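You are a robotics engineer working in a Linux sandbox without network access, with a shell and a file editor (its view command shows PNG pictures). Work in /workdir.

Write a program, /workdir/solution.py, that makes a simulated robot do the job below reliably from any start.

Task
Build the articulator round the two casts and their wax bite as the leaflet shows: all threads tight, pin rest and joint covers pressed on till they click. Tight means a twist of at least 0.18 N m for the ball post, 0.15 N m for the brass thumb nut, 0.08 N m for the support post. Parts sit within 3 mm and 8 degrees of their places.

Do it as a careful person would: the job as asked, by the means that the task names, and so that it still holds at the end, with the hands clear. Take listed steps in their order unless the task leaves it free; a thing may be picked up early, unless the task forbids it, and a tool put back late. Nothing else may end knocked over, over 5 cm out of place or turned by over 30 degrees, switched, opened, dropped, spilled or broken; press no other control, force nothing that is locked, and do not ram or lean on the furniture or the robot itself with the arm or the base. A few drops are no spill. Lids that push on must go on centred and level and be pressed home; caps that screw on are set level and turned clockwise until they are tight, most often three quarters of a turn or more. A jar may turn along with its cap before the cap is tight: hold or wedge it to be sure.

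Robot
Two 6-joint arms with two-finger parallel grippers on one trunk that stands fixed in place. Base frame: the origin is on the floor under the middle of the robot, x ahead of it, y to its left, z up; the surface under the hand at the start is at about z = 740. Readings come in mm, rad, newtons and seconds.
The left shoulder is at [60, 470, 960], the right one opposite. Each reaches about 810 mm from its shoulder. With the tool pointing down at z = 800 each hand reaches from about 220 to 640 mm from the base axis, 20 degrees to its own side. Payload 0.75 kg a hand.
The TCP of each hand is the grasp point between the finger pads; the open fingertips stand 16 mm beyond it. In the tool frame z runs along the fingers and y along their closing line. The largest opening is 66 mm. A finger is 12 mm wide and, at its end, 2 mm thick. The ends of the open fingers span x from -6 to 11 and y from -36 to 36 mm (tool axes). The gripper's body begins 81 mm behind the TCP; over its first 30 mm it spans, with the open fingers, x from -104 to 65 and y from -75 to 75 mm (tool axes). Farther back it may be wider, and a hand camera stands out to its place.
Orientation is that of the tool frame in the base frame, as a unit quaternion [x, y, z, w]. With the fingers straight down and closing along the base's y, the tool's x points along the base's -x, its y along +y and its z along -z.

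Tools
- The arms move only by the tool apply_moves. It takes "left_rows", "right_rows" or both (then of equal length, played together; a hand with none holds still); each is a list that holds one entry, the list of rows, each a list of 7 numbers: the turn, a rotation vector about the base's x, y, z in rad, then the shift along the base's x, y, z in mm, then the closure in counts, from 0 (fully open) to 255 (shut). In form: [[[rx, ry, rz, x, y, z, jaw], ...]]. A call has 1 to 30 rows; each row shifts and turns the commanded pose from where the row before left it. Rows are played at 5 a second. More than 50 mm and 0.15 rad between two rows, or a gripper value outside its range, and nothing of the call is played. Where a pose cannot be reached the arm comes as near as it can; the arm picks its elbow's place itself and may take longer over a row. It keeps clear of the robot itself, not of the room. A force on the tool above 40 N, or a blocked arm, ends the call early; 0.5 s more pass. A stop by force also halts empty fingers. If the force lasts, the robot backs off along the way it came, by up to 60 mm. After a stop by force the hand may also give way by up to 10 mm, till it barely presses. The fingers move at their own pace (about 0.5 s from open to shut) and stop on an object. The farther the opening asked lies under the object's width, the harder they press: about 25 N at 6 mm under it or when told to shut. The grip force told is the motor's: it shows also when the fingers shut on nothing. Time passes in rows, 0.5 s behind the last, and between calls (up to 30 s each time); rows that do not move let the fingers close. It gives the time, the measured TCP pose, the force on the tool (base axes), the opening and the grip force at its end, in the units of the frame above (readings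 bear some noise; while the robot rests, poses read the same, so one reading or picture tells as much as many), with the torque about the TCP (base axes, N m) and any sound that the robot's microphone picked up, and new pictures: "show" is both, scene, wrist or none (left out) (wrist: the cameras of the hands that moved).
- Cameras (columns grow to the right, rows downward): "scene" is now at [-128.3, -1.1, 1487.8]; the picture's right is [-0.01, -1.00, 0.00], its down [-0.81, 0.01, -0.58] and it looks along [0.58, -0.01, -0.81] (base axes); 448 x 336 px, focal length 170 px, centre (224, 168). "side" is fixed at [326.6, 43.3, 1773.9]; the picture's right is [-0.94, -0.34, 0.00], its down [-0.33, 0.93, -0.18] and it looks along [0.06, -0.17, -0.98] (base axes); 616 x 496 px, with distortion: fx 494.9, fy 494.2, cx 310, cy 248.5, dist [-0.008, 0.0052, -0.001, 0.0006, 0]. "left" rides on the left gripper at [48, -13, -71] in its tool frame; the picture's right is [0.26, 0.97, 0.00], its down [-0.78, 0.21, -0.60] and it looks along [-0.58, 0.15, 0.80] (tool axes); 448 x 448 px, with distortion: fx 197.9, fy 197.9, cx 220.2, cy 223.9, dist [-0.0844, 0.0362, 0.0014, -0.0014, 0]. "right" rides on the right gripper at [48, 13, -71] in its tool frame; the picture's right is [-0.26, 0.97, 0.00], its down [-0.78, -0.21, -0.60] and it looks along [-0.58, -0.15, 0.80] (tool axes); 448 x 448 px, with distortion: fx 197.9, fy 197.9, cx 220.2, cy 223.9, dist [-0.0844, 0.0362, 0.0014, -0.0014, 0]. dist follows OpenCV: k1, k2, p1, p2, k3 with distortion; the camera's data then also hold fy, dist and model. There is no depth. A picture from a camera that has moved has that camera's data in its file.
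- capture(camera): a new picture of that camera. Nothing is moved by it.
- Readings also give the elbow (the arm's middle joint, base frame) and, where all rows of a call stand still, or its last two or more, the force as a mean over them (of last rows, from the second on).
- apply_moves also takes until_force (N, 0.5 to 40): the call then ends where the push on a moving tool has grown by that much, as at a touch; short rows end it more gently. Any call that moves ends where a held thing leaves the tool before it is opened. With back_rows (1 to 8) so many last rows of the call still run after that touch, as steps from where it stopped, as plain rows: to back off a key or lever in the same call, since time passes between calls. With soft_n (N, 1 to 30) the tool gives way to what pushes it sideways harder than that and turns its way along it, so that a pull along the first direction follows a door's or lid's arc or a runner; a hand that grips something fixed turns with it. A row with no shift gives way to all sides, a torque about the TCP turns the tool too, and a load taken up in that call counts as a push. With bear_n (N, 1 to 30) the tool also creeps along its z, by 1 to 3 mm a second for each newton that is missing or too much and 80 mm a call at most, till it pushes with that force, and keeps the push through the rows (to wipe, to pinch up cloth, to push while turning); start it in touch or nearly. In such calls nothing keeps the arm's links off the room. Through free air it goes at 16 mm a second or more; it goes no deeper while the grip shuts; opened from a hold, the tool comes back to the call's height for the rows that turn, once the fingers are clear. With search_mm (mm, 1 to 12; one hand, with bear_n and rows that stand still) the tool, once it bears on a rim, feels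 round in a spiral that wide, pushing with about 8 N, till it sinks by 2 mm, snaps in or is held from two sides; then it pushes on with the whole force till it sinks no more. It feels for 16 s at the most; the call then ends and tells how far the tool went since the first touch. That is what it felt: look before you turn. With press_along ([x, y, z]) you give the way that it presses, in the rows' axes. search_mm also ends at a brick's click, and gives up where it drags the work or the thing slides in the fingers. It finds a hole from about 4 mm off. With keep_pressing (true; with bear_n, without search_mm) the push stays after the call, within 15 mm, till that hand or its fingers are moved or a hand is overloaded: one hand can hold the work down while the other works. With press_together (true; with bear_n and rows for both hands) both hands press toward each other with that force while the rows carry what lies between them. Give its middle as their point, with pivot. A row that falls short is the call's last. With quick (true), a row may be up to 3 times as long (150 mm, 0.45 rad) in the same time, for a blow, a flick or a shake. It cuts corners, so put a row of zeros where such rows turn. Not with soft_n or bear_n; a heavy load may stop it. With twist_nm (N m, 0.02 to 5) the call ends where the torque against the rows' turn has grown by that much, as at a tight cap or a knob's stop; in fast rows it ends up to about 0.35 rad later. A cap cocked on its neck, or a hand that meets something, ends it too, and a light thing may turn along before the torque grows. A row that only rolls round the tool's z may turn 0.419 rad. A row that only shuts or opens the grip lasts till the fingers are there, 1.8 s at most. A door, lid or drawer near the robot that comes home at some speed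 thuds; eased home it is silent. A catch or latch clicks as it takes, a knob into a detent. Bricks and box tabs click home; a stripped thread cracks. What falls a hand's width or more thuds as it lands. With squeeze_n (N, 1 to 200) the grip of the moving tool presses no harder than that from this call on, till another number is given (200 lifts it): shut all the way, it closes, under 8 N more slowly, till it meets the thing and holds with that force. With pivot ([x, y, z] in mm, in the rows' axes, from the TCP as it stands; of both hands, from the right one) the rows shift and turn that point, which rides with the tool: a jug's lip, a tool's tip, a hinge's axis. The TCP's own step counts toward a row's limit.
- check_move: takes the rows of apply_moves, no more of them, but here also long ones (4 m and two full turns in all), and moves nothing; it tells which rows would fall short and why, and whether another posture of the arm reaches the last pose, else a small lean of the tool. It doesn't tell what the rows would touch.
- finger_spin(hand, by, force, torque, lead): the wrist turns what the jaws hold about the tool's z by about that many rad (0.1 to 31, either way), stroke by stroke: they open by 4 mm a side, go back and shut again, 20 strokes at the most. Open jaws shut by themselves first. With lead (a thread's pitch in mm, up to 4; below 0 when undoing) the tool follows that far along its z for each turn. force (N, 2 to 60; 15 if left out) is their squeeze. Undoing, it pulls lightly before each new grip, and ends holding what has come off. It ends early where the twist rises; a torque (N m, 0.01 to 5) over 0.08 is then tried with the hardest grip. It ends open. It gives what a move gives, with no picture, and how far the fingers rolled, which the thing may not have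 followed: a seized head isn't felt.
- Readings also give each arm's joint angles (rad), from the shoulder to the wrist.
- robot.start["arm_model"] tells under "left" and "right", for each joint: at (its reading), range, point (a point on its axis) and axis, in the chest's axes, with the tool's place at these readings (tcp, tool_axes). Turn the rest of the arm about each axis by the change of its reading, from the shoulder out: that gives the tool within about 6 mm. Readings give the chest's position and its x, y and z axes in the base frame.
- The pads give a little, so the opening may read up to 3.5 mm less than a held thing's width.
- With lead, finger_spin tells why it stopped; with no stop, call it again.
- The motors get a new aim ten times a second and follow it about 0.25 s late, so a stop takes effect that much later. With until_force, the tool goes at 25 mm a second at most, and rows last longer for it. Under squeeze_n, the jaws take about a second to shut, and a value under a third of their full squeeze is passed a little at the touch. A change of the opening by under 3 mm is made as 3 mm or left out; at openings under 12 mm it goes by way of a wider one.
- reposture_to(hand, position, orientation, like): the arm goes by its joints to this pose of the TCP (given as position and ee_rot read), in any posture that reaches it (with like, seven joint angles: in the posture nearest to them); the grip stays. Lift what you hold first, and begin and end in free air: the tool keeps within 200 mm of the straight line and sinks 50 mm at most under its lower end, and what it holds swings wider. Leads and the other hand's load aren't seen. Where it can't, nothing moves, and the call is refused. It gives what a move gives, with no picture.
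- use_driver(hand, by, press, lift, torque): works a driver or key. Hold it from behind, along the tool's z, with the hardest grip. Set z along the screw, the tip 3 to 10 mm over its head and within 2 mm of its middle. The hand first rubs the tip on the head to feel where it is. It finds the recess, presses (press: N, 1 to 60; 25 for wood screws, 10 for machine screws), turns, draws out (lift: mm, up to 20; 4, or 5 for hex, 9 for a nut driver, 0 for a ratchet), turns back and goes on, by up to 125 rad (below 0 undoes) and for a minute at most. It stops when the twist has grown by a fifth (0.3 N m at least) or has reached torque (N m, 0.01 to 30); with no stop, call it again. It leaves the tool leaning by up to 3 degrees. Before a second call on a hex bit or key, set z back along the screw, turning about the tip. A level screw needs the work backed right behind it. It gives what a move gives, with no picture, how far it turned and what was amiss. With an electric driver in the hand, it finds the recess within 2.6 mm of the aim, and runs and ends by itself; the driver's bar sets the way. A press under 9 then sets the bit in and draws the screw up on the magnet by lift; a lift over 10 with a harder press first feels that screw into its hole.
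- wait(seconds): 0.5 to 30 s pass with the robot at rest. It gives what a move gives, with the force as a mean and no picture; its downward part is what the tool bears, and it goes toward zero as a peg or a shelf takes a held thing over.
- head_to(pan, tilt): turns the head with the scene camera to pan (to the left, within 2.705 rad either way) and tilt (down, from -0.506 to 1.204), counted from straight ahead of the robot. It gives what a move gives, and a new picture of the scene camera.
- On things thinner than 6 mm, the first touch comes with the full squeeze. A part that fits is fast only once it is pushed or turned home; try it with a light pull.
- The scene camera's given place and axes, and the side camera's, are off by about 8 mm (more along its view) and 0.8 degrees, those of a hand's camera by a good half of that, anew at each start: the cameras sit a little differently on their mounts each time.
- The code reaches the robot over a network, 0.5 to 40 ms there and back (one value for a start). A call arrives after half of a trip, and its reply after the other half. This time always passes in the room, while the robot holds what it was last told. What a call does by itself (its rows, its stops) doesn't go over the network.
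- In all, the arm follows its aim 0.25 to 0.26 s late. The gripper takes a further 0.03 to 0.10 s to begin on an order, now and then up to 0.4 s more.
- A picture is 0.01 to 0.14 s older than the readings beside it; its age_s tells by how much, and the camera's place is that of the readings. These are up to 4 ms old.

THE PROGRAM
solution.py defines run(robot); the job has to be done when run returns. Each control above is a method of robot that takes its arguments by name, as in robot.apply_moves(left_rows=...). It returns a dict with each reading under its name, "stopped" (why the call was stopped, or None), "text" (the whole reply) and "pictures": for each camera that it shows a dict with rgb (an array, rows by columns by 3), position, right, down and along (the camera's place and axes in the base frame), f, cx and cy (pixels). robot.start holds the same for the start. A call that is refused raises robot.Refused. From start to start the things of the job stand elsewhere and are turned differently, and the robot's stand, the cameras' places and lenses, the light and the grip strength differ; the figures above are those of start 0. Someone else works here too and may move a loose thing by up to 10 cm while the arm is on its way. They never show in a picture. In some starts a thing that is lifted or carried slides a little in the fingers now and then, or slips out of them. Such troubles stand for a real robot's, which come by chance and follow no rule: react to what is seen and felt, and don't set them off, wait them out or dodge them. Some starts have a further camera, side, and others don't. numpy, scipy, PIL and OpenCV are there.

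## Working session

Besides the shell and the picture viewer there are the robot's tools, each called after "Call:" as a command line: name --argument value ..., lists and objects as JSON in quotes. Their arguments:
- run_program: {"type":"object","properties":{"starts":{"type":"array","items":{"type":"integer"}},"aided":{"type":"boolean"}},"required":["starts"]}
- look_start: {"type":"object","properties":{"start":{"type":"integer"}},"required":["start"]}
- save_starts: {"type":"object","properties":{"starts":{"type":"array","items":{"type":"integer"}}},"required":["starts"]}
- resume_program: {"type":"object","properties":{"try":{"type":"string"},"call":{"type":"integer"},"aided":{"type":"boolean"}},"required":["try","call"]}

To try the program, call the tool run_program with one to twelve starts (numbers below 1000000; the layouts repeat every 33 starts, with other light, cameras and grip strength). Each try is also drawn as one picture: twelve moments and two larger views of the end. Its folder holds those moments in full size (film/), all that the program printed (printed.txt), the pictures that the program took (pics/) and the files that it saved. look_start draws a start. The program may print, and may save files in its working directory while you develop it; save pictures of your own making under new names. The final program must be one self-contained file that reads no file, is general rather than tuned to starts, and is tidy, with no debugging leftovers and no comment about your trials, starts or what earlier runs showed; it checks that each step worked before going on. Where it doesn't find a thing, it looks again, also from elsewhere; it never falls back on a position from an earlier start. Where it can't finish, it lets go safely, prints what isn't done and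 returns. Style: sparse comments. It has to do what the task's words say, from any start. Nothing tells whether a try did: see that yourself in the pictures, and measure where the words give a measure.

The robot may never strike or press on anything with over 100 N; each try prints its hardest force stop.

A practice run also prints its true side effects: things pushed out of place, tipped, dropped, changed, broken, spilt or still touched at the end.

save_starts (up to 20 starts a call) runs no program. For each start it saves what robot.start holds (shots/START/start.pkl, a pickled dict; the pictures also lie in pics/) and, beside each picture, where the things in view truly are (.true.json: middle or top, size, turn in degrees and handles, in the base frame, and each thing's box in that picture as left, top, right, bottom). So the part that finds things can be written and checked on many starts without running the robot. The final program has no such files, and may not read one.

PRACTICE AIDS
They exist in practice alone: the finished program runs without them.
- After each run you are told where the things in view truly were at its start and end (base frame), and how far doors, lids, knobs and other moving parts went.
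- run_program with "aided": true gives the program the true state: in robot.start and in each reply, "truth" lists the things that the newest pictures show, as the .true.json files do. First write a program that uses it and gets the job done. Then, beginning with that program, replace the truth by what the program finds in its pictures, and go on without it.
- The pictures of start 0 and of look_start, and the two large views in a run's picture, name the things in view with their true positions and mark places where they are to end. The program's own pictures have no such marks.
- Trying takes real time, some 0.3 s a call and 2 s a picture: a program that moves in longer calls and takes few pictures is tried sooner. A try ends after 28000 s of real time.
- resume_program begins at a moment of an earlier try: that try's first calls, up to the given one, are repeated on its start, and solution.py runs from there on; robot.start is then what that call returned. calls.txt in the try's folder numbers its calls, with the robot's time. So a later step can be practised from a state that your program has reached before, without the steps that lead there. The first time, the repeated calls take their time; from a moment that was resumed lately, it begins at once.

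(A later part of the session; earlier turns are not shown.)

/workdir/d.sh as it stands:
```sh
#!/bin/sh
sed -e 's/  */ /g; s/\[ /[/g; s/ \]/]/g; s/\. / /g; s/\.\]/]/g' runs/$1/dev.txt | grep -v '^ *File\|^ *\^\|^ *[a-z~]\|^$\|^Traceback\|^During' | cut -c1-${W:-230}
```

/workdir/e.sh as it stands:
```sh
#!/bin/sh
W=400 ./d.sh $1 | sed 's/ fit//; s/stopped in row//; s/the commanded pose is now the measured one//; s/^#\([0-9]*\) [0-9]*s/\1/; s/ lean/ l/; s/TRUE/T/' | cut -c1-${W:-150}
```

```bash
cd /workdir; W=170 ./e.sh 039_start105 | tail -n +61 | head -40; cat src/h_planner.py
```

```text
132 in pillar 0.76 B[-53.8 67.4 107.1] y-59.9 t0.6 l w18.8 l45 F[2 -3 5] 2.84 92.49 86.5
133 in pillar 0.76 B[-56.4 64.2 112.3] y-60.1 t0.4 l w18.8 l45 F[-0 -1 -5] 1.51 97.72 102.5
134 over pillar 0.73 B[-55.7 64.9 114.4] y-59.9 t0.3 l w18.8 l45 F[-1 0 -4] 0.82 99.79 98.5
135 over pillar 0.73 B[-57 64.4 112.3] y-60.0 t0.2 l w18.8 l44 F[-6 10 -0] 2.1 97.7 98.5
136 over pillar 0.7 B[-56.5 65.9 113] y-60.1 t0.4 l w18.8 l45 F[-8 12 -2] 1.93 98.41 98.5
137 over pillar 0.74 B[-55.3 65.8 113.4] y-60.1 t0.3 l w18.8 l44 F[-8 12 -1] 1.01 98.76 98.5
138 over pillar 0.74 B[-56.1 65.7 113.8] y-59.7 t0.4 l w18.8 l44 F[-9 12 -2] 1.57 99.24 98.5
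139 over pillar 0.74 B[-54.7 65.7 115.4] y-60.1 t0.1 l w18.8 l44 F[6 -9 -2] 0.85 100.77 98.5
140 in pillar 0.74 B[-54.1 67.3 107.2] y-60.2 t0.9 l w18.8 l45 F[4 -5 6] 2.52 92.59 90.0
141 in pillar 0.74 B[-53.6 67.9 107] y-59.9 t1.2 l w18.8 l45 F[4 -5 8] 3.26 92.43 86.5
142 in pillar 0.74 B[-54.4 62.9 110.9] y-60.1 t0.3 l w18.8 l44 F[1 -0 -5] 1.97 96.31 102.5
143 over pillar 0.69 B[-57.3 63.2 111.4] y-59.8 t1.1 l w18.8 l44 F[4 -4 -3] 2.59 96.84 98.5
144 over pillar 0.74 B[-54.9 64 110.4] y-60.0 t0.3 l w18.8 l45 F[9 -13 -1] 0.66 95.84 98.5
145 over pillar 0.73 B[-54.5 62.8 111] y-59.7 t0.2 l w18.8 l45 F[-1 -1 -4] 1.9 96.44 98.5
146 over pillar 0.67 B[-53.9 63.8 113.3] y-59.8 t0.5 l w18.8 l45 F[-1 2 0] 1.42 98.73 98.5
147 over pillar 0.73 B[-54 66.8 116.3] y-59.7 t0.5 l w18.8 l45 F[-8 12 -0] 2.47 101.67 98.5
148 over pillar 0.73 B[-55.7 63.9 112.4] y-59.6 t0.2 l w18.8 l45 F[-1 1 2] 0.91 97.79 98.5
149 in pillar 0.73 B[-55.2 65.4 108.9] y-59.5 t0.4 l w18.8 l45 F[0 -1 2] 0.73 94.34 90.0
150 in pillar 0.73 B[-54.2 67 107.5] y-59.8 t0.9 l w18.8 l46 F[-2 2 3] 2.53 92.94 86.5
151 in pillar 0.73 B[-55.6 62.9 113.9] y-59.8 t0.4 l w18.8 l45 F[0 -0 -5] 1.83 99.33 102.5
152 over pillar 0.71 B[-53.6 66 115.6] y-60.1 t0.2 l w18.8 l45 F[-8 12 -0] 1.22 100.96 98.5
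153 over pillar 0.75 B[-53.2 65.1 112.7] y-60.2 t0.1 l w18.8 l45 F[9 -12 -2] 0.92 98.12 98.5
154 over pillar 0.73 B[-53.6 63.9 110.9] y-60.3 t0.2 l w18.8 l45 F[9 -14 -2] 1.01 96.3 98.5
155 over pillar 0.75 B[-53.7 64.4 112.7] y-60.3 t0.2 l w18.8 l45 F[6 -8 -4] 0.58 98.09 98.5
156 in pillar 0.75 B[-54.5 65.1 107.8] y-60.4 t0.2 l w18.8 l45 F[-2 3 1] 0.55 93.24 90.0
157 in pillar 0.75 B[-54.2 66.5 107.7] y-60.4 t0.7 l w18.8 l46 F[0 1 4] 1.67 93.06 86.5
158 in pillar 0.75 B[-55.1 62.3 112.3] y-60.5 t0.6 l w18.8 l45 F[1 -1 -4] 2.74 97.68 102.5
159 over pillar 0.72 B[-53.6 64.6 114] y-60.4 t0.1 l w18.8 l45 F[-7 8 -0] 1.87 99.42 98.5
160 over pillar 0.75 B[-54.6 64.8 113.8] y-60.0 t0.2 l w18.8 l45 F[-5 9 -0] 0.94 99.25 98.5
161 over pillar 0.74 B[-53.8 63.5 112.9] y-60.0 t0.3 l w18.8 l45 F[-5 8 -1] 2.4 98.27 98.5
162 over pillar 0.75 B[-54.2 63.7 112.8] y-60.5 t0.2 l w18.8 l45 F[-8 10 -0] 2.05 98.17 98.5
163 over pillar 0.72 B[-57 66.3 112.8] y-59.7 t0.3 l w18.8 l45 F[-5 7 0] 1.96 98.18 98.5
164 over pillar 0.72 B[-56.3 67.4 113.1] y-59.8 t0.3 l w18.8 l45 F[1 -2 2] 2.24 98.46 98.5
165 in pillar 0.72 B[-56 66.3 107.7] y-60.0 t0.5 l w18.8 l46 F[0 -0 3] 1.1 93.09 90.0
166 in pillar 0.72 B[-55.2 67.5 107.6] y-60.0 t0.7 l w18.8 l46 F[-8 11 2] 1.92 93.04 86.5
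167 in pillar 0.72 B[-54.6 66.6 118.3] y-60.2 t0.5 l w18.8 l46 F[6 -6 -4] 1.21 103.74 102.5
168 over pillar 0.75 B[-56.4 65 114.3] y-60.1 t0.1 l w18.8 l45 F[7 -9 -3] 1.97 99.73 98.5
169 over pillar 0.79 B[-55.7 64.6 114.3] y-60.1 t0.2 l w18.8 l45 F[3 -4 -3] 1.15 99.74 98.5
170 over pillar 0.77 B[-54.3 64.2 112] y-60.0 t0.2 l w18.8 l46 F[6 -9 -2] 0.36 97.4 98.5
171 in pillar 0.77 B[-54.6 65.1 107.6] y-60.3 t0.4 l w18.8 l46 F[3 -4 6] 1.03 93.03 90.0


# ---------------------------------------------------------------- choosing grips and free spots

Handle = namedtuple('Handle', 'y tips width turns')
HANDLES = {
    'rest': Handle(0, 4, 34, 1), 'pillar': Handle(0, 48, 20, 1),
    'bar': Handle(0, 3, 24, 1), 'ball': Handle(0, 4.5, 25.5, 1), 'green': Handle(0, 2.5, 56, 12),
    'plaster': Handle(6, 5, 58, 2), 'lower': Handle(6, 3.5, 58, 2), 'wax': Handle(10, 2.5, 58, 2),
    'upper': Handle(6, 13, 58, 2), 'red': Handle(0, 2.5, 56, 12), 'arm': Handle(28, 2.5, 27, 2),
    'support': Handle(0, 7, 18, 1), 'nut': Handle(0, 5.5, 29.5, 1), 'pin': Handle(0, 114, 16, 1),
    'cover': Handle(0, 4.5, 25.5, 1),
}
ARM_BOSS = Handle(NOSE_Y, 12, 19.6, 24)
NOWHERE = np.zeros((0, 2))
SETTLES_FROM = {'pin': [0], 'pillar': [0], 'support': [0, 12], 'green': [0, 60, 68, 75], 'red': [0, 40, 50, 60],
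                **dict.fromkeys(CASTS, [-25])}
LEANS = np.array([0, 10, -10, 18, -20, 26, 33, 40, 46]) * DEG
HAND_CLOUD = np.vstack([PALM.cloud, carry(shift(y=8), FINGERS[1].cloud), carry(shift(y=-8), FINGERS[-1].cloud)])[::5]
HAND_CORNERS = np.vstack([PALM.corners, carry(shift(y=33), FINGERS[1].corners), carry(shift(y=-33), FINGERS[-1].corners)])


def spins(kind):
    """The turns that leave a part alike."""
    count = 24 if kind in ROUND else 2 if kind in ('bar', 'green', 'red') else 1
    return [turn(Z, 2 * np.pi * k / count) for k in range(count)]


def hand_clearance(T, opening, points):
    local = carry(inv(T), points)
    local = local[(np.abs(local - (-20, 0, -110)) < (115, 105, 160)).all(1)]
    folded = np.c_[local[:, 0], np.abs(local[:, 1]) - opening / 2, local[:, 2]]
    return min(FINGERS[1].distance(folded[local[:, 2] > -100]), PALM.distance(local[local[:, 2] < -30]), 30)


def behind_bench(T):
    """How far the hand reaches into the space where the leaflet leans, behind the parts."""
    corners = carry(T, HAND_CORNERS)
    return (corners[:, 0] - 0.42 * (corners[:, 2] - TABLE)).max() - max(LEAFLET_X, T[0, 3] + 22)


Plan = namedtuple('Plan', 'cost arm handle grip spin way', defaults=[None] * 5)


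class Planner:
    """Works on the parts as they stand now, for the moving of one of them."""

    def __init__(self, belief, body, handle=None, also=(), skip=()):
        self.belief, self.body, self.handle = belief, body, handle or body and HANDLES[body.kind]
        things = [(other.shape, other.pose) for other in belief.bodies
                  if other not in (body, *skip) and not isinstance(other.parent, Arm)] + belief.holders
        self.points = np.vstack([*(carry(T, shape.cloud) for shape, T in things), *also, np.zeros((1, 3))])

    def cost(self, arm, T, lift):
        """What speaks against this tool pose and the way straight up from it."""
        cost = 0
        for pose_ in (T, shift(z=lift) @ T):
            q = arm.joints_at(pose_)
            if q is None or (q < JOINT_MIN).any() or (q > JOINT_MAX).any():
                return np.inf
            cost += 0.1 * q[5] ** 2 + 0.15 * q[3] ** 2 + 4 * max(0.95 - q[2], 0) + 2 * max(0.6 - q[4], 0)
        if behind_bench(T) > 0 or carry(T, PALM.corners)[:, 2].min() < TABLE + 8:
            return np.inf
        near = self.points[np.linalg.norm(self.points - T[:3, 3], axis=1) < 260]
        above = near[near[:, 2] > carry(T, (3, 0, 16))[2] + 1.5]
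        opening = min(self.handle.width + 16, OPEN)
        room = min(hand_clearance(shift(z=h) @ T, opening, above) for h in np.arange(0, lift + 30, 15))
        return np.inf if room < 1.5 else cost + 12 / room

    def best_spin(self, arm, T, grip, lift):
        return min(((self.cost(arm, T @ spin @ grip, lift), spin) for spin in spins(self.body.kind)), key=itemgetter(0))

    def grips(self, upright):
        """Tool poses in the part's frame, with what speaks against each."""
        kind, handle = self.body.kind, self.handle
        for lean, k in product(LEANS[:1 if upright else None], range(handle.turns)):
            R = downward(2 * np.pi * k / handle.turns + np.pi / 2 * (kind != 'bar'), lean)
            height = handle.tips + 5 * np.cos(lean) + 5.5 * abs(np.sin(lean))
            grip = pose(R, [0, handle.y, height] - R @ PAD)
            if PALM.distance(carry(inv(grip), self.body.shape.corners)) > 5:
                yield grip, 4 * abs(lean) + 3 * (k and handle.turns == 2)

    def picks(self, arm, start, upright=False):
        """The grips that can be taken on the part at this pose, each with its cost and the spin that suits it."""
        found = []
        for grip, cost in self.grips(upright):
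            extra, spin = self.best_spin(arm, start, grip, 40)
            if extra < np.inf:
                found.append((cost + extra, grip, spin))
        return found

    def plan(self, arm, picks, goal, lift=40):
        """The best way to bring the part to the goal with one of these picks, or None."""
        best = Plan(np.inf)
        for cost, grip, spin in picks:
            if cost < best.cost:
                extra, goal_spin = self.best_spin(arm, goal, grip, lift)
                if cost + extra < best.cost:
                    best = Plan(cost + extra, arm, self.handle, spin @ grip, goal_spin @ inv(spin))
        return best if best.arm else None

    def free_spots(self, bench, keep_clear):
        """Poses on bare bench that leave room round the part, with a cost for being cramped or far."""
        body, tree = self.body, cKDTree(np.vstack([self.points[:, :2], keep_clear]))
        outline = body.shape.cloud[::5] * (1, 1, 0)
        spots = []
        for yaw in yaw_of(body.pose) + np.array([0] if body.kind in ROUND else [0, -25, 25, -50, 50]) * DEG:
            offsets = carry(turn(Z, yaw), outline)[:, :2]
            for place in BENCH_GRID[::2, ::2][bench[::2, ::2]]:
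                if bench[cells(place + offsets)].all():
                    room = tree.query(place + offsets)[0].min()
                    if room > 14:
                        way = np.linalg.norm(place - body.pose[:2, 3]) + 60 * abs(yaw - yaw_of(body.pose))
                        spots.append((60 / min(room, 45) + way / 150, pose(rot(Z * yaw), [*place, TABLE])))
        return sorted(spots, key=lambda spot: spot[0])


class Righting(Planner):
    """Plans for a part that has fallen over: the fingers close level and may lean any way to its axis."""

    def grips(self, upright):
        if self.handle is not HANDLES[self.body.kind]:
            yield pose(rot(X * np.pi / 2), Z * self.handle.width / 2) @ pose(p=-PAD), 0
            return
        yaws = (90, -90) if self.body.kind in CASTS else (90,)
        for yaw, lean in product(yaws, range(-180, 180, 8 if self.body.kind in ROUND else 3)):
            R = downward(yaw * DEG, lean * DEG)
            yield pose(R, (0, self.handle.y, self.handle.tips + 3) - R @ PAD), 0

    def cost(self, arm, T, lift):
        lower_tip = carry(T, FINGERTIPS)[2] - abs(T[2, 1]) * (self.handle.width / 2 + 10)
        if abs(T[2, 1]) > (0.3 if lower_tip > TABLE + 2 else 0.132) or T[2, 2] > -0.45:
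            return np.inf
        looking_up = max((T @ arm.mount)[2, 2] + 0.5, 0)
        return super().cost(arm, T, lift) + 3 * tilt_of(T) ** 2 + 10 * abs(T[2, 1]) + 4 * looking_up

    def poses(self, place, tilt):
        """The part resting at that place with this tilt, turned every way that keeps it clear of the others."""
        shape = self.body.shape
        near = self.points[np.linalg.norm(self.points - place, axis=1) < 120]
        for yaw in np.arange(0, 360, 30 if tilt % 180 or self.body.kind not in ROUND else 360) * DEG:
            T = resting(shape, yaw, tilt * DEG, place[2])
            T = shift(*(place - carry(T, Z * shape.height / 2))[:2]) @ T
            if not tilt or shape.distance(carry(inv(T), near)) > 12:
                yield T

    def to_any(self, picks, goals):
        plans = [plan._replace(way=[goal @ plan.spin]) for goal in goals for arm in picks
                 if (plan := self.plan(arm, picks[arm], goal))]
        return min(plans, key=itemgetter(0), default=None)

    def first_of(self, picks, tilts, places):
        plans = (self.to_any(picks, self.poses(place, tilt)) for tilt, place in product(tilts, places))
        return next(filter(None, plans), None)

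    def roomy_places(self):
        """Places spread over the bench, those with most room and at the right arm's easiest reach first."""
        tree, inland = cKDTree(self.points[:, :2]), cv2.erode(np.uint8(self.belief.bench), np.ones((9, 9))) > 0
        places = [spot[:3, 3] for _, spot in self.free_spots(inland, NOWHERE)]
        places.sort(key=lambda place: abs(np.linalg.norm((place - SHOULDER['right'])[:2]) - 420) / 5
                    - min(tree.query(place[:2])[0], 70))
        chosen = []
        for place in places:
            if all(np.linalg.norm(place - other) > 50 for other in chosen):
                chosen.append(place)
        return chosen[:24]

    def roomier(self, picks, places):
        """A plan that lays the part, tilted as it is, where the right hand has the widest choice of grips."""
        T, sidewise = self.body.pose, Righting(self.belief, self.body)
        tilt = round(np.copysign(np.arccos(T[2, 2].clip(-1, 1)), T[2, 1]) / DEG)
        goals = [goal for place in places[:12] for goal in list(self.poses(place, tilt))[::2]]
        goals.sort(key=lambda goal: -len(sidewise.picks(self.belief.arms[-1], goal)))
        return next(filter(None, (self.to_any(picks, [goal]) for goal in goals)), None)

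    def next_move(self):
        """A plan that stands the part up, or lays it where that can be done next, or just where there is more room."""
        body, arms, places = self.body, self.belief.arms, self.roomy_places()
        home, tilts = [body.home[:3, 3]] * (body.kind == 'pin'), SETTLES_FROM.get(body.kind, (0, 15, 30))
        picks, sidewise = {arm: self.picks(arm, body.pose) for arm in arms}, Righting(self.belief, body)
        if not any(picks.values()):
            return None
        if plan := self.first_of(picks, tilts, home or places):
            return plan
        halfway = (-90, -103) if body.kind in CASTS else [90 if body.pose[2, 2] > -0.9 else 110] * (body.kind in ROUND)
        for tilt, place in product(halfway, places):
            for T in self.poses(place, tilt):
                if plan := self.to_any(picks, [T]):
                    later = T @ turn(X, (LYING[body.kind].tilts[-1] - tilt) * DEG)
                    if sidewise.first_of({arm: sidewise.picks(arm, later) for arm in arms}, tilts, home or [place]):
                        return plan
        return self.roomier(picks, places)
```

```bash
cd /workdir; cat src/e_arm.py; cat devtail.py ex5.py; cat sum.py | head -60
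```

```text
# ---------------------------------------------------------------- one arm

NOMINAL_MOUNT = {'left': pose(rot([-0.5438, -0.4187, 1.2641]), [48.3, -12.8, -70.2]),
                 'right': pose(rot([-0.4483, -0.5821, 1.7594]), [48.3, 12.8, -70.2])}
OPEN = 66.0
STIFFNESS = 1000 * np.array([43, 215, 235, 10, 45, 10])
USUAL_LAG = np.array([[-2, 8, -6, -2, -2, -2], [2, 38, 16, 2, 5, 2]]) / 1000
LOCAL_SPREAD = np.r_[0.7, 0.7, 0.7, np.full(3, 0.2 * DEG)]


class Trouble(Exception):
    """A step did not work out."""


def downward(yaw=0.0, lean=0.0):
    return rot(Z * yaw) @ rot(Y * (np.pi - lean))


def lever(point):
    """Turns a shift and a turn about a point into the same motion about the origin."""
    M = np.eye(6)
    M[:3, 3:] = skew(point)
    return M


def both_axes(R):
    return np.kron(np.eye(2), R)


def gravity_loads(q):
    fore = q[1] + q[2] - np.pi / 2
    hand = np.cos(fore) * np.cos(q[4]) - np.sin(fore) * np.sin(q[4]) * np.cos(q[3])
    return np.array([0, np.sin(q[1] + 0.2) + 0.6 * np.cos(fore), np.cos(fore) + 0.3 * hand, 0, hand, 0])


class Arm:
    """Tracks where the tool truly is, and leads each soft joint by its friction lag.

    `error` holds joint offsets, a shift of the stand, a shift of the tool, the joints' flex under
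    gravity and a local remainder that fades as the arm moves on.
    """
    OFFSETS, STAND, TOOL, FLEX, LOCAL = slice(0, 6), slice(6, 9), slice(9, 12), slice(12, 15), slice(15, 21)
    SIZE = 21

    def __init__(self, side, reply):
        self.side, self.error, self.slot = side, np.zeros(self.SIZE), None
        self.mount = NOMINAL_MOUNT[side]
        self.command, self.jaw, self.held = None, 0, None
        self.lag, self.heading = USUAL_LAG, np.zeros(6, int)
        self.read(reply)

    def read(self, reply):
        side = self.side
        self.reading = pose(Rotation.from_quat(reply[side + '_ee_rot']).as_matrix(), reply[side + '_position'])
        told = np.array(reply[side + '_joint angles'])[[0, 1, 3, 4, 5, 6]]
        self.q = told * ([-1, 1, 1, -1, 1, -1] if side == 'left' else 1)
        T, J = chain(side, self.q)
        weight = np.diag([1, 1, 1, 200, 200, 200]) ** 2
        self.q += np.linalg.solve(J.T @ weight @ J + 400 * np.eye(6), J.T @ weight @ between(T, self.reading))
        self.width, self.force = reply[side + '_gripper_width'], np.array(reply[side + '_ft_force'])

    def joint_error(self, q):
        flex = np.zeros(6)
        flex[[1, 2, 4]] = self.error[self.FLEX]
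        return self.error[self.OFFSETS] + flex * (gravity_loads(q) - [0, 1.1, 0.9, 0, 0, 0])

    def pose_at(self, q):
        T = chain(self.side, q + self.joint_error(q))[0]
        return moved(pose(p=self.error[self.STAND]) @ T @ pose(p=self.error[self.TOOL]), self.error[self.LOCAL])

    def joints_at(self, T):
        """Joint readings at which the tool truly has pose T, or None."""
        T = pose(p=-self.error[self.STAND]) @ moved(T, -self.error[self.LOCAL]) @ pose(p=-self.error[self.TOOL])
        q = joints_for(self.side, T)
        return None if q is None else q - self.joint_error(q - self.joint_error(q))

    @property
    def pose(self):
        return self.pose_at(self.q)

    def correct(self, step):
        self.error += step

    def twist(self, size):
        """How the tool moves with each entry of the belief."""
        T, J = chain(self.side, self.q + self.joint_error(self.q))
        flex = (J * (gravity_loads(self.q) - [0, 1.1, 0.9, 0, 0, 0]))[:, [1, 2, 4]]
        G = np.zeros((6, size))
        G[:, self.slot] = lever(self.pose[:3, 3]) @ np.c_[J, np.eye(6, 3), both_axes(T[:3, :3])[:, :3], flex, np.eye(6)]
        return G

    def prior(self):
        spread = np.diag(np.r_[0.013, 0.007, 0.008, 0.05, 0.04, 0.05, [2.5] * 3, [0.7] * 3, [0.005] * 3, LOCAL_SPREAD])
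        spread[self.STAND, self.OFFSETS] = -chain(self.side, self.q)[1][:3] @ spread[self.OFFSETS, self.OFFSETS]
        return spread @ spread.T

    def lead(self, q, heading):
        """The joint aim that brings each joint to q when it arrives from the given side."""
        return q - self.lag[1 * heading, np.arange(6)] * self.lag_scale(q)

    def give(self, q, force):
        """How far the joints yield when the tool presses down with this force."""
        return -force * chain(self.side, q)[1][2] / STIFFNESS

    @staticmethod
    def lag_scale(q):
        return np.r_[1, 0.3 + 0.5 * max(gravity_loads(q)[1], 0.3), 1, 1, 1, 1]

    def rows_for(self, path, jaw, force=0.0):
        """Rows that take the commanded pose through a path of joint readings, pressing down with a force."""
        rows, last = [], self.q
        for q in path:
            self.heading = np.where(np.abs(q - last) > 0.002, q < last, self.heading)
            aim, last = self.lead(q, self.heading), np.where(np.abs(q - last) > 0.002, q, last)
            rows += self.rows_to(chain(self.side, aim + self.give(q, force))[0], jaw)
        return rows

    def rows_to(self, T, jaw):
        step = between(self.command, T)
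        n = int(max(np.linalg.norm(step[:3]) / 49, np.linalg.norm(step[3:]) / 0.147)) + 1
        self.command = T
        return [[*map(float, step[3:] / n), *map(float, step[:3] / n), jaw]] * n

    def learn_lag(self, goal):
        """Learns from a miss. An unlikely lag means that the commanded pose is no longer the one believed."""
        miss = np.clip((self.q - goal) / self.lag_scale(goal), -0.02, 0.02)
        lag = self.lag + miss * np.where(self.heading == [[0], [1]], 0.55, 0.2)
        middle, half = lag.mean(0), np.maximum(np.diff(lag, axis=0)[0] / 2, 0)
        self.lag = np.array([middle - half, middle + half])
        if np.abs(middle - USUAL_LAG.mean(0)).max() > 0.024:
            self.lag, self.command = USUAL_LAG, None

import pickle, os, sys, glob, time as _time, traceback
np.set_printoptions(precision=1,suppress=True,linewidth=250)
KIND={'articulator base':'base','pillar':'pillar','cross bar':'bar','green mounting plate':'green','plaster block':'plaster','lower cast':'lower','wax bite':'wax','upper cast':'upper','red mounting plate':'red','upper arm':'arm','guide pin':'pin','ball post':'ball','pin rest':'rest'}
def truth_pose(x):
    k=KIND[x['name']];s=SHAPES[k];R=rot(Z*x['yaw']*DEG);m=(s.low+s.high)/2
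    return k,pose(R,np.array(x['centre'])-R@m),x['tilt'],x['foot_top_z']
class Logged:
    def __init__(s,robot):
        s._r=robot;s.start=robot.start;s.Refused=robot.Refused;s.log=[('start',{},s.slim(robot.start))];s.n=0;s.truth={};s.file=open('dev.txt','w',buffering=1)
    @staticmethod
    def slim(o):
        o=dict(o);o['pictures']={k:{**p,'rgb':None} for k,p in o.get('pictures',{}).items()};return o
    def __getattr__(s,name):
        f=getattr(s._r,name)
        def call(**kw):
            s.n+=1
            o=f(**kw);s.log.append((name,kw,s.slim(o)));s.heard=o.get('heard')
            extra=[l for l in o['text'].split('\n') if not l.startswith(('time','left','right','chest','head','stops so far','stopped','taken'))]
            if o.get('stopped') or extra: print(f'  #{s.n} {name}',{k:v for k,v in kw.items() if 'rows' not in k},'STOP',o.get('stopped'),extra,file=s.file)
            if o.get('truth'): s.truth=[truth_pose(x) for x in o['truth'] if x['name'] in KIND];s.raw=o['truth']
            return o
        return call
def dev_note(self,tag,arm=None,body=None,*a):
    r=self.robot;txt=f'#{r.n} {self.reply["time"]:.0f}s {tag}'
    if body is not None:
        base=self.base.pose;L=inv(base)@body.pose if np.linalg.norm(between(base,body.pose)[:2])<100 and body.kind!='base' else None
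        txt+=f' {body.kind} fit {body.fit if body.fit is None else round(body.fit,2)}'
        T=body.pose if L is None else L
        txt+=f' {"W" if L is None else "B"}{T[:3,3]} y{yaw_of(T)/DEG:.1f} t{tilt_of(T)/DEG:.1f}'
        c=[x for x in r.truth if x[0]==body.kind];tb=[x for x in r.truth if x[0]=='base']
        if c and r.log[-1][2].get('truth'):
            x=min(c,key=lambda x:np.linalg.norm(between(x[1],body.pose)[:3]));T=x[1] if L is None or not tb else inv(tb[0][1])@x[1]
            txt+=f' TRUE{T[:3,3]} y{yaw_of(T)/DEG:.0f} t{x[2]}'
    if arm is not None: txt+=f' {arm.side[0]} w{arm.width:.1f} lean{tilt_of(arm.pose)/DEG:.0f} F{arm.force.round()}'
    print(txt,*[np.round(v,2) if isinstance(v,(float,np.ndarray)) else v for v in a],file=r.file)
Handling.note=dev_note
def freeze(job):
    B=job.belief;idx={id(m):i for i,m in enumerate(B.arms+B.bodies)};ref=lambda m:None if m is None else -1 if m is Bench else idx[id(m)]
    return dict(P=B.P.copy(),fixtures=[('pin' if s is HOLDERS['pin'] else 'pillar',T) for s,T in B.holders],arms=[{**{k:(v.copy() if isinstance(v,np.ndarray) else v) for k,v in vars(a).items()},'held':ref(a.held)} for a in B.arms],
        bodies=[{**{k:v for k,v in vars(b).items() if k!='shape'},'parent':ref(b.parent)} for b in B.bodies],bench=B.bench.copy(),seated=[(ref(b),T) for b,T in job.seated.items()],n=job.robot.n)
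def thaw(job,d):
    B=job.belief;B.P=d['P'].copy();B.holders=[(HOLDERS[f[0]],f[1]) if isinstance(f,tuple) else (s:=HOLDERS['pin' if f[:,2].max()>775 else 'pillar'],shift(*(f[0]-s.cloud[0]))) for f in d.get('fixtures',[('pin',shift(579,186,740)),('pillar',shift(526,185,740)),('pillar',shift(474,185,740))])];B.bodies=[Body(b['kind'],b['local']) for b in d['bodies']];M=B.arms+B.bodies;ref=lambda i:None if i is None else Bench if i<0 else M[i]
    for a,v in zip(B.arms,d['arms']): vars(a).update({k:(x.copy() if isinstance(x,np.ndarray) else x) for k,x in v.items()});a.held=ref(v['held'])
    for b,v in zip(B.bodies,d['bodies']): vars(b).update(v);b.parent=ref(v['parent'])
    B.bench=d['bench'] if d['bench'] is not None else (BENCH_GRID[...,0]>305)&(BENCH_GRID[...,0]<655);job.seated={ref(x[0]):x[1] for x in d['seated'] if isinstance(x,tuple)}
def checkpoint(job,tag):
    pickle.dump((tag,freeze(job)),open(f'ck_{job.reply["time"]:.1f}_{job.reply["right_position"][0]:.1f}.pkl','wb'));print(f'CHECKPOINT {tag} call {job.robot.n}',file=job.robot.file)
def resumed(job):
    job.active=None
    if job.reply['time']==0: return None
    fs=sorted(glob.glob(f'/workdir/runs/*/ck_{job.reply["time"]:.1f}_*.pkl'))
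    c=[pickle.load(open(f,'rb')) for f in fs]
    tag,d=min(c,key=lambda x:np.linalg.norm(x[1]['arms'][1]['reading'][:3,3]-job.reply['right_position']))
    thaw(job,d);job.robot.n=d['n'];return tag
_look=Rig.look
def dev_look(self,arm):
    try:
        st=freeze(self);st['P']=st['P'].astype(np.float32)
    except Exception: st=None
    v=_look(self,arm)
    with open('looks.pkl','ab') as f: pickle.dump((self.robot.n,arm.side,st,{k:x for k,x in vars(v.picture).items() if k not in('rgb','soft')}),f)
    return v
Rig.look=dev_look
def run(robot):
    robot=Logged(robot)
    try: main(robot)
    except Exception: traceback.print_exc(file=robot.file);print(traceback.format_exc()[-300:])
    finally: pickle.dump(robot.log,open('log.pkl','wb'))
def report(job):
    r=job.robot;T={}
    for n,kw,o in r.log:
        for x in o.get('truth') or []:
            if x['name'] in KIND: k,P,_,_=truth_pose(x);T[k,round(P[0,3]/15),round(P[1,3]/15)]=P
    out=[]
    for b in job.belief.bodies:
        c=[P for (k,_,_),P in T.items() if k==b.kind]
        if c:
            P=min(c,key=lambda P:np.linalg.norm(between(P,b.pose)[:2]));d=between(P,b.pose);y=0 if b.kind in ROUND else wrap(d[5],PERIODS.get(b.kind,2*np.pi))/DEG
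            if np.linalg.norm(d[:2])>9 or abs(y)>4 and b.kind not in BOSSES: out.append(f'{b.kind} off {d[:2].round()} {y:.0f}')
    kinds=[b.kind for b in job.belief.bodies if not b.lost]
    print('SURVEY',r.n,'missing',[k for k,c in COUNTS.items() if kinds.count(k)<c],out,file=r.file)
UPTO=19
def main(robot):
    job=Job(robot);tag=resumed(job)
    try:
        if tag is None:
            try: job.survey()
            finally: report(job)
            checkpoint(job,'surveyed')
        while len(job.seated)<UPTO:
            job.fit(STEPS[len(job.seated)]);checkpoint(job,f'step {len(job.seated)}')
    except (Trouble,robot.Refused) as t:
        traceback.print_exc(file=robot.file);job.doubts.append(f'{t} at step {len(job.seated)}')
    job.park()
    print(job.doubts,robot.n,'calls',round(_time.process_time()),'cpu')
import sys,glob,re,pickle,numpy as np
for d in sorted(glob.glob(f'runs/{sys.argv[1]}*')):
    t=open(d+'/dev.txt').read();c=[int(x) for x in re.findall(r'CHECKPOINT .* call (\d+)',t)]
    tw=[int(max(map(float,x.split()))) for x in re.findall(r'tighten .*\] \[(.*)\]',t)]
    print(d[9:],*np.diff(c),'| tw',*tw,'|',*[f'{n}:{x}' for n,x in re.findall(r'#(\d+) \d+s TROUBLE.*? t\d+\.?\d* ([a-z].*)',t)][:4],
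      *[f'{n}:sits {k} lost' for n,k in re.findall(r'#(\d+) \d+s sits (\w+).*True',t)][:4],*[f'{n}:exam{k}' for n,k in re.findall(r'#(\d+) \d+s examined (\w+)',t)][:4],*re.findall(r'#(\d+).*(thud|crack|force)',t)[:3],re.search(r'missing (.*)',t)[1].replace('[] []',''))
```

```bash
cd /workdir; W=170 ./e.sh 039_start105 | tail -n +101 | grep -v " over " | head -60; python sum.py 039; ls runs/039_start105 runs/039_start105/pics | head -30; cat t24.py t29.py
```

```text
172 in pillar 0.77 B[-54.4 65.3 107.7] y-59.9 t0.5 l w18.8 l46 F[-3 5 5] 1.29 93.12 86.5
173 in pillar 0.77 B[-54.1 64.5 118.7] y-60.1 t0.3 l w18.8 l46 F[3 -4 -4] 0.71 104.12 102.5
176 in pillar 0.75 B[-53.9 66.5 107.5] y-59.8 t0.5 l w18.8 l46 F[-6 8 3] 0.83 92.87 90.0
177 in pillar 0.75 B[-52.5 67.1 107.4] y-59.4 t0.7 l w18.8 l47 F[-3 5 6] 2.05 92.85 86.5
178 in pillar 0.75 B[-53.3 65.2 116.5] y-59.6 t0.1 l w18.8 l46 F[1 0 -4] 0.72 101.95 102.5
181 in pillar 0.8 B[-55.8 66.6 107.9] y-60.2 t0.2 l w18.8 l47 F[2 -3 5] 1.65 93.29 90.0
182 in pillar 0.8 B[-55.1 68.5 107.7] y-60.1 t0.9 l w18.8 l47 F[3 -6 8] 3.62 93.08 86.5
183 in pillar 0.8 B[-57 65.7 115.3] y-59.9 t0.1 l w18.8 l46 F[2 -2 -5] 1.53 100.69 102.5
187 in pillar 0.92 B[-51.8 64.4 108] y-60.4 t0.5 l w18.8 l48 F[-2 2 4] 1.94 93.4 90.0
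188 in pillar 0.92 B[-51.6 66.4 108] y-60.0 t1.1 l w18.8 l49 F[2 -3 7] 3.09 93.37 86.5
189 in pillar 0.92 B[-51.1 63 117.2] y-60.4 t0.2 l w18.8 l48 F[-0 -1 -4] 2.79 102.65 102.5
189 TROUBLE pillar 0.92 B[-51.1 63 117.2] y-60.4 t0.2 the pillar would not go on
195 down pillar 0.75 W[485.7 188.2 744.5] y-90.9 t0.5 l w18.7 l49 F[-4 3 7]
197 left pillar 0.74 W[484.9 188.3 742.5] y-90.7 t0.4 l w30.7 l48 F[-0 0 -3]
199 hover pillar 0.57 W[484.4 187.3 743] y-91.4 t0.5 l w35.8 l46 F[0 0 2]
201 aim pillar 0.6 W[484.4 187.1 743.2] y-92.7 t0.5 l w35.8 l45 F[-1 0 2] [1.7 -0 1.6 -0 -0 -0]
202 aim pillar 0.45 W[484.5 187.1 743.1] y-93.3 t0.5 l w35.8 l46 F[3 -4 -4] [-0.4 0.7 -0.8 -0 -0 -0]
203 shut pillar 0.47 W[485.1 187 743.1] y-94.2 t0.5 l w18.6 l46 F[4 -6 -1]
204 lifted pillar 0.59 W[485.8 188 787.7] y-94.2 t0.3 l w18.6 l46 F[0 1 -6] False
210 in pillar 0.56 B[-55.7 66.2 106.2] y-45.2 t0.3 l w18.6 l45 F[1 -2 4] 1.62 91.6 90.0
211 in pillar 0.56 B[-55.3 67.3 106.2] y-45.2 t0.5 l w18.6 l45 F[3 -2 6] 2.38 91.56 86.5
212 in pillar 0.56 B[-56.1 66.1 115.5] y-45.3 t0.6 l w18.6 l45 F[4 -6 -3] 1.9 100.89 102.5
216 in pillar 0.48 B[-54.9 65.7 106.7] y-45.0 t0.2 l w18.6 l44 F[-2 3 1] 0.77 92.14 90.0
217 in pillar 0.48 B[-55.5 67.1 106.2] y-44.9 t0.6 l w18.6 l44 F[2 -2 4] 2.27 91.62 86.5
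218 in pillar 0.48 B[-54.2 65.5 116] y-45.0 t0.1 l w18.6 l44 F[1 -3 -4] 0.63 101.39 102.5
220 in pillar 0.49 B[-55 63.2 105.7] y-44.5 t0.1 l w18.6 l43 F[-1 1 3] 1.48 91.1 90.0
221 in pillar 0.49 B[-53 65.4 105.5] y-44.9 t0.5 l w18.6 l44 F[-8 12 2] 2.05 90.91 86.5
222 in pillar 0.49 B[-55.1 65.4 117.2] y-44.6 t0.4 l w18.6 l44 F[0 1 -4] 0.83 102.58 102.5
225 in pillar 0.46 B[-55.4 67.8 106.9] y-44.8 t0.5 l w18.6 l42 F[1 -3 2] 3.09 92.27 90.0
226 in pillar 0.46 B[-54.9 69.3 105.1] y-45.4 t0.9 l w18.6 l42 F[5 -7 7] 4.34 90.45 86.5
227 in pillar 0.46 B[-55 65.1 116.1] y-45.2 t0.4 l w18.6 l41 F[3 -4 -3] 1.11 101.48 102.5
233 in pillar 0.53 B[-55.1 65.3 105.7] y-44.9 t0.4 l w18.6 l42 F[10 -15 -1] 0.17 91.06 90.0
234 in pillar 0.53 B[-55.3 65.8 105.8] y-45.2 t0.5 l w18.6 l42 F[-8 12 -0] 0.37 91.17 86.5
235 in pillar 0.53 B[-54.8 65.1 114.4] y-45.0 t0.3 l w18.6 l42 F[-7 9 -2] 0.54 99.83 102.5
242 in pillar 0.47 B[-54.1 66.5 106.1] y-45.0 t0.7 l w18.6 l42 F[3 -5 6] 2.37 91.54 90.0
243 in pillar 0.47 B[-54.7 67.2 105.8] y-45.1 t0.9 l w18.6 l42 F[-2 2 3] 3.04 91.23 86.5
244 in pillar 0.47 B[-55.4 66.4 116.2] y-44.9 t0.4 l w18.6 l42 F[0 -0 -4] 2.53 101.64 102.5
251 in pillar 0.55 B[-55 66.2 105.7] y-44.5 t0.1 l w18.6 l41 F[2 -0 2] 1.01 91.07 90.0
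252 in pillar 0.55 B[-54.2 68.4 105.4] y-44.5 t0.6 l w18.5 l42 F[5 -7 8] 2.47 90.8 86.5
253 in pillar 0.55 B[-54.2 66.6 116.8] y-44.2 t0.2 l w18.5 l42 F[-0 0 -5] 0.71 102.24 102.5
257 in pillar 0.5 B[-57.9 65.3 106.8] y-45.2 t0.5 l w18.5 l43 F[2 -3 4] 2.4 92.15 90.0
258 in pillar 0.5 B[-57.5 66 106.7] y-45.2 t0.5 l w18.5 l43 F[-6 10 2] 2.29 92.06 86.5
259 in pillar 0.5 B[-56.3 65.5 117.2] y-45.3 t0.4 l w18.5 l43 F[0 -0 -5] 1.14 102.62 102.5
263 in pillar 0.53 B[-53.4 64.2 106.5] y-44.8 t0.2 l w18.5 l43 F[-1 1 3] 0.32 91.93 90.0
264 in pillar 0.53 B[-53 65.3 106.2] y-44.9 t0.5 l w18.5 l44 F[-1 1 4] 0.93 91.6 86.5
265 in pillar 0.53 B[-51.3 64.1 119.1] y-45.1 t0.1 l w18.5 l43 F[-1 2 -5] 2.1 104.48 102.5
265 TROUBLE pillar 0.53 B[-51.3 64.1 119.1] y-45.1 t0.1 the pillar would not go on
271 down pillar 0.47 W[485.2 188.5 743.7] y-94.1 t0.3 l w18.5 l43 F[-7 6 10]
273 left pillar 0.42 W[485.8 188.4 740.1] y-94.1 t0.1 l w30.5 l43 F[1 0 -4]
275 hover pillar 0.45 W[484.9 188.4 740.2] y-93.8 t0.1 l w35.5 l46 F[-0 2 2]
277 aim pillar 0.39 W[485.1 188.7 740.1] y-93.9 t0.1 l w35.5 l46 F[-5 5 2] [0.4 0.9 -0.1 0 -0 -0]
278 shut pillar 0.39 W[485.8 189.2 740.2] y-93.8 t0.2 l w19.0 l46 F[-5 4 3]
279 lifted pillar 0.41 W[486.5 188.9 785.5] y-93.9 t0.8 l w19.0 l45 F[-0 0 -5] False
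286 in pillar 0.53 B[-54 64.4 105.9] y-59.9 t0.2 l w19.0 l46 F[-5 6 3] 0.85 91.31 90.0
287 in pillar 0.53 B[-53.7 65.5 106.1] y-59.9 t0.4 l w19.0 l47 F[-3 5 4] 0.94 91.48 86.5
288 in pillar 0.53 B[-54.5 64.5 114.4] y-60.1 t0.1 l w19.0 l46 F[2 -2 -4] 0.51 99.8 102.5
293 in pillar 0.51 B[-54.7 65.4 105.5] y-60.0 t0.2 l w19.0 l45 F[0 -1 3] 0.33 90.86 90.0
294 in pillar 0.51 B[-54.8 66.8 105.5] y-60.0 t0.4 l w19.0 l46 F[1 -2 5] 1.73 90.91 86.5
295 in pillar 0.51 B[-56.5 65.7 116.1] y-59.9 t0.3 l w19.0 l45 F[2 -3 -5] 2.17 101.5 102.5
302 in pillar 0.52 B[-54.7 64.8 106.1] y-59.9 t0.2 l w19.0 l45 F[-0 -0 3] 0.22 91.52 90.0
start102 21 62 47 35 71 65 20 19 15 29 13 20 16 38 136 77 73 22 16 | tw 27 26 24 15 | 381:the wax slipped out 
start104 30 139 44 45 93 75 15 16 19 15 18 16 22 42 105 72 73 21 21 | tw 19 25 34 26 16 | 108:lost sight of the pillar over its seat 
start105 23 | tw | 109:lost sight of the pillar over its seat 189:the pillar would not go on 265:the pillar would not go on 341:the pillar would not go on 
start106 22 88 44 19 71 83 20 18 15 17 15 51 19 35 171 74 74 21 22 | tw 25 29 15 28 13 | 
start108 17 92 48 19 88 78 17 18 15 16 19 14 17 33 164 66 80 29 19 | tw 15 31 26 15 23 15 | 87:lost sight of the pillar over its seat 
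start114 21 104 44 18 73 78 17 25 16 16 16 18 18 37 129 65 80 30 18 | tw 27 30 16 21 18 | 102:lost sight of the pillar over its seat 
start115 44 109 30 28 72 76 16 19 17 18 21 16 20 40 115 56 74 24 22 | tw 29 27 23 14 | 
start116 21 77 42 18 76 87 29 19 17 17 15 17 17 47 111 76 73 22 19 | tw 27 18 32 20 15 | 
start119 23 78 56 20 104 71 22 17 16 18 16 20 18 | tw 4 21 25 25 | 504:out of reach 511:out of reach 520:out of reach 528:out of reach 
start122 28 110 50 19 73 79 19 19 17 16 19 16 23 44 205 83 74 21 24 | tw 28 10 29 14 26 14 | 103:the base slipped out 
start126 20 80 28 47 80 72 18 25 15 13 20 16 18 42 163 80 77 27 20 | tw 21 26 25 16 | 522:the nut slipped out 531:examnut ('521', 'thud') 
start129 18 100 41 18 81 92 20 24 19 17 16 20 19 64 156 90 74 31 20 | tw 26 21 38 24 15 | 93:lost sight of the pillar over its seat 
runs/039_start105:
calls.txt
ck_120.8_421.8.pkl
ck_62.4_331.2.pkl
dev.txt
film
film.png
log.pkl
looks.pkl
pics
printed.txt
solution.py

runs/039_start105/pics:
000_left.json
000_left.png
000_right.json
000_right.png
000_scene.json
000_scene.png
000_side.json
000_side.png
005_right.json
005_right.png
008_right.json
008_right.png
011_right.json
011_right.png
014_right.json
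014_right.png
from dev import *
out=[]
for a in sys.argv[1:]:
    s,ns=a.split(':');r=Run(s)
    for n in map(int,ns.split(',')):
        v=r.view(n,False);out.append(cv2.cvtColor(v.picture.rgb.astype(np.uint8),cv2.COLOR_RGB2BGR)[::-1,::-1])
while len(out)%3: out.append(out[0]*0)
cv2.imwrite('v/a.png',np.vstack([np.hstack(out[i:i+3]) for i in range(0,len(out),3)]))
from dev import *
out=[]
for a in sys.argv[1:]:
    s,ns=a.split(':');r=Run(s)
    for n in map(int,ns.split(',')):
        v=r.view(n,True);out.append(show(v,s=2,box=(80,100,380,400)))
while len(out)%3 and len(out)>3: out.append(out[0]*0)
cv2.imwrite('v/a.png',np.vstack([np.hstack(out[i:i+3]) for i in range(0,len(out),3)]))
```

```bash
cd /workdir; python t29.py 039_start105:104,105,109,128,130,139; W=170 ./e.sh 039_start105 | tail -22
```

```text
325 over pillar 0.59 B[-54.3 65.8 112.7] y-59.7 t0.2 l w19.0 l43 F[-7 12 -0] 0.57 98.1 98.5
326 in pillar 0.59 B[-53 66.6 106.2] y-59.4 t0.3 l w19.0 l43 F[-3 3 3] 1.1 91.65 90.0
327 in pillar 0.59 B[-51.2 68.5 106.1] y-59.6 t1.1 l w19.0 l44 F[6 -10 9] 3.72 91.57 86.5
328 in pillar 0.59 B[-51.9 64.8 116] y-59.4 t0.3 l w19.0 l43 F[1 -0 -5] 2.07 101.42 102.5
329 over pillar 0.61 B[-55.5 60.2 110.7] y-60.6 t1.8 l w19.0 l43 F[2 -3 2] 4.85 96.06 98.5
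330 over pillar 0.67 B[-54.4 66.2 115.3] y-60.8 t0.6 l w19.0 l45 F[7 -11 -2] 1.58 100.68 98.5
331 over pillar 0.69 B[-56.2 65.5 111.2] y-60.5 t0.2 l w19.0 l44 F[-8 11 -1] 0.8 96.56 98.5
332 over pillar 0.67 B[-55.6 65.6 114.6] y-60.0 t0.3 l w19.0 l45 F[10 -13 -1] 0.54 99.98 98.5
333 in pillar 0.67 B[-54.7 64 107.2] y-60.6 t0.1 l w19.0 l45 F[-2 4 2] 1.4 92.64 90.0
334 in pillar 0.67 B[-53.9 65.1 107.2] y-60.7 t0.3 l w19.0 l45 F[-1 0 4] 1.71 92.59 86.5
335 in pillar 0.67 B[-54.8 63.3 115.8] y-60.5 t0.2 l w19.0 l44 F[3 -3 -5] 1.9 101.22 102.5
336 over pillar 0.68 B[-54.5 63.8 111.9] y-60.0 t0.6 l w19.0 l44 F[-7 11 -1] 1.11 97.33 98.5
337 over pillar 0.71 B[-53.3 65.6 113.2] y-59.9 t0.1 l w19.0 l45 F[7 -10 -2] 1.29 98.61 98.5
338 over pillar 0.68 B[-53 64.5 114.8] y-59.9 t0.2 l w19.0 l45 F[10 -14 -1] 0.56 100.2 98.5
339 in pillar 0.68 B[-52.2 64.4 107.1] y-60.1 t0.4 l w19.0 l45 F[-8 11 1] 1.41 92.49 90.0
340 in pillar 0.68 B[-52.2 66.2 107.1] y-60.0 t1.0 l w19.0 l46 F[1 -2 5] 2.32 92.55 86.5
341 in pillar 0.68 B[-52.5 62.7 113.7] y-60.3 t0.3 l w19.0 l44 F[2 0 -6] 1.97 99.11 102.5
341 TROUBLE pillar 0.68 B[-52.5 62.7 113.7] y-60.3 t0.3 the pillar would not go on
347 down pillar 0.49 W[497.2 186.1 757.6] y-94.6 t2.5 l w19.2 l46 F[1 3 22]
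349 left pillar 0.11 W[497.4 186.2 757.6] y-94.7 t2.4 l w31.2 l43 F[1 -0 -5]
389 TROUBLE pillar None W[497.5 186.6 757.8] y-94.7 t2.4 the pillar was not found again
<run_path>.Trouble: the pillar was not found again
```

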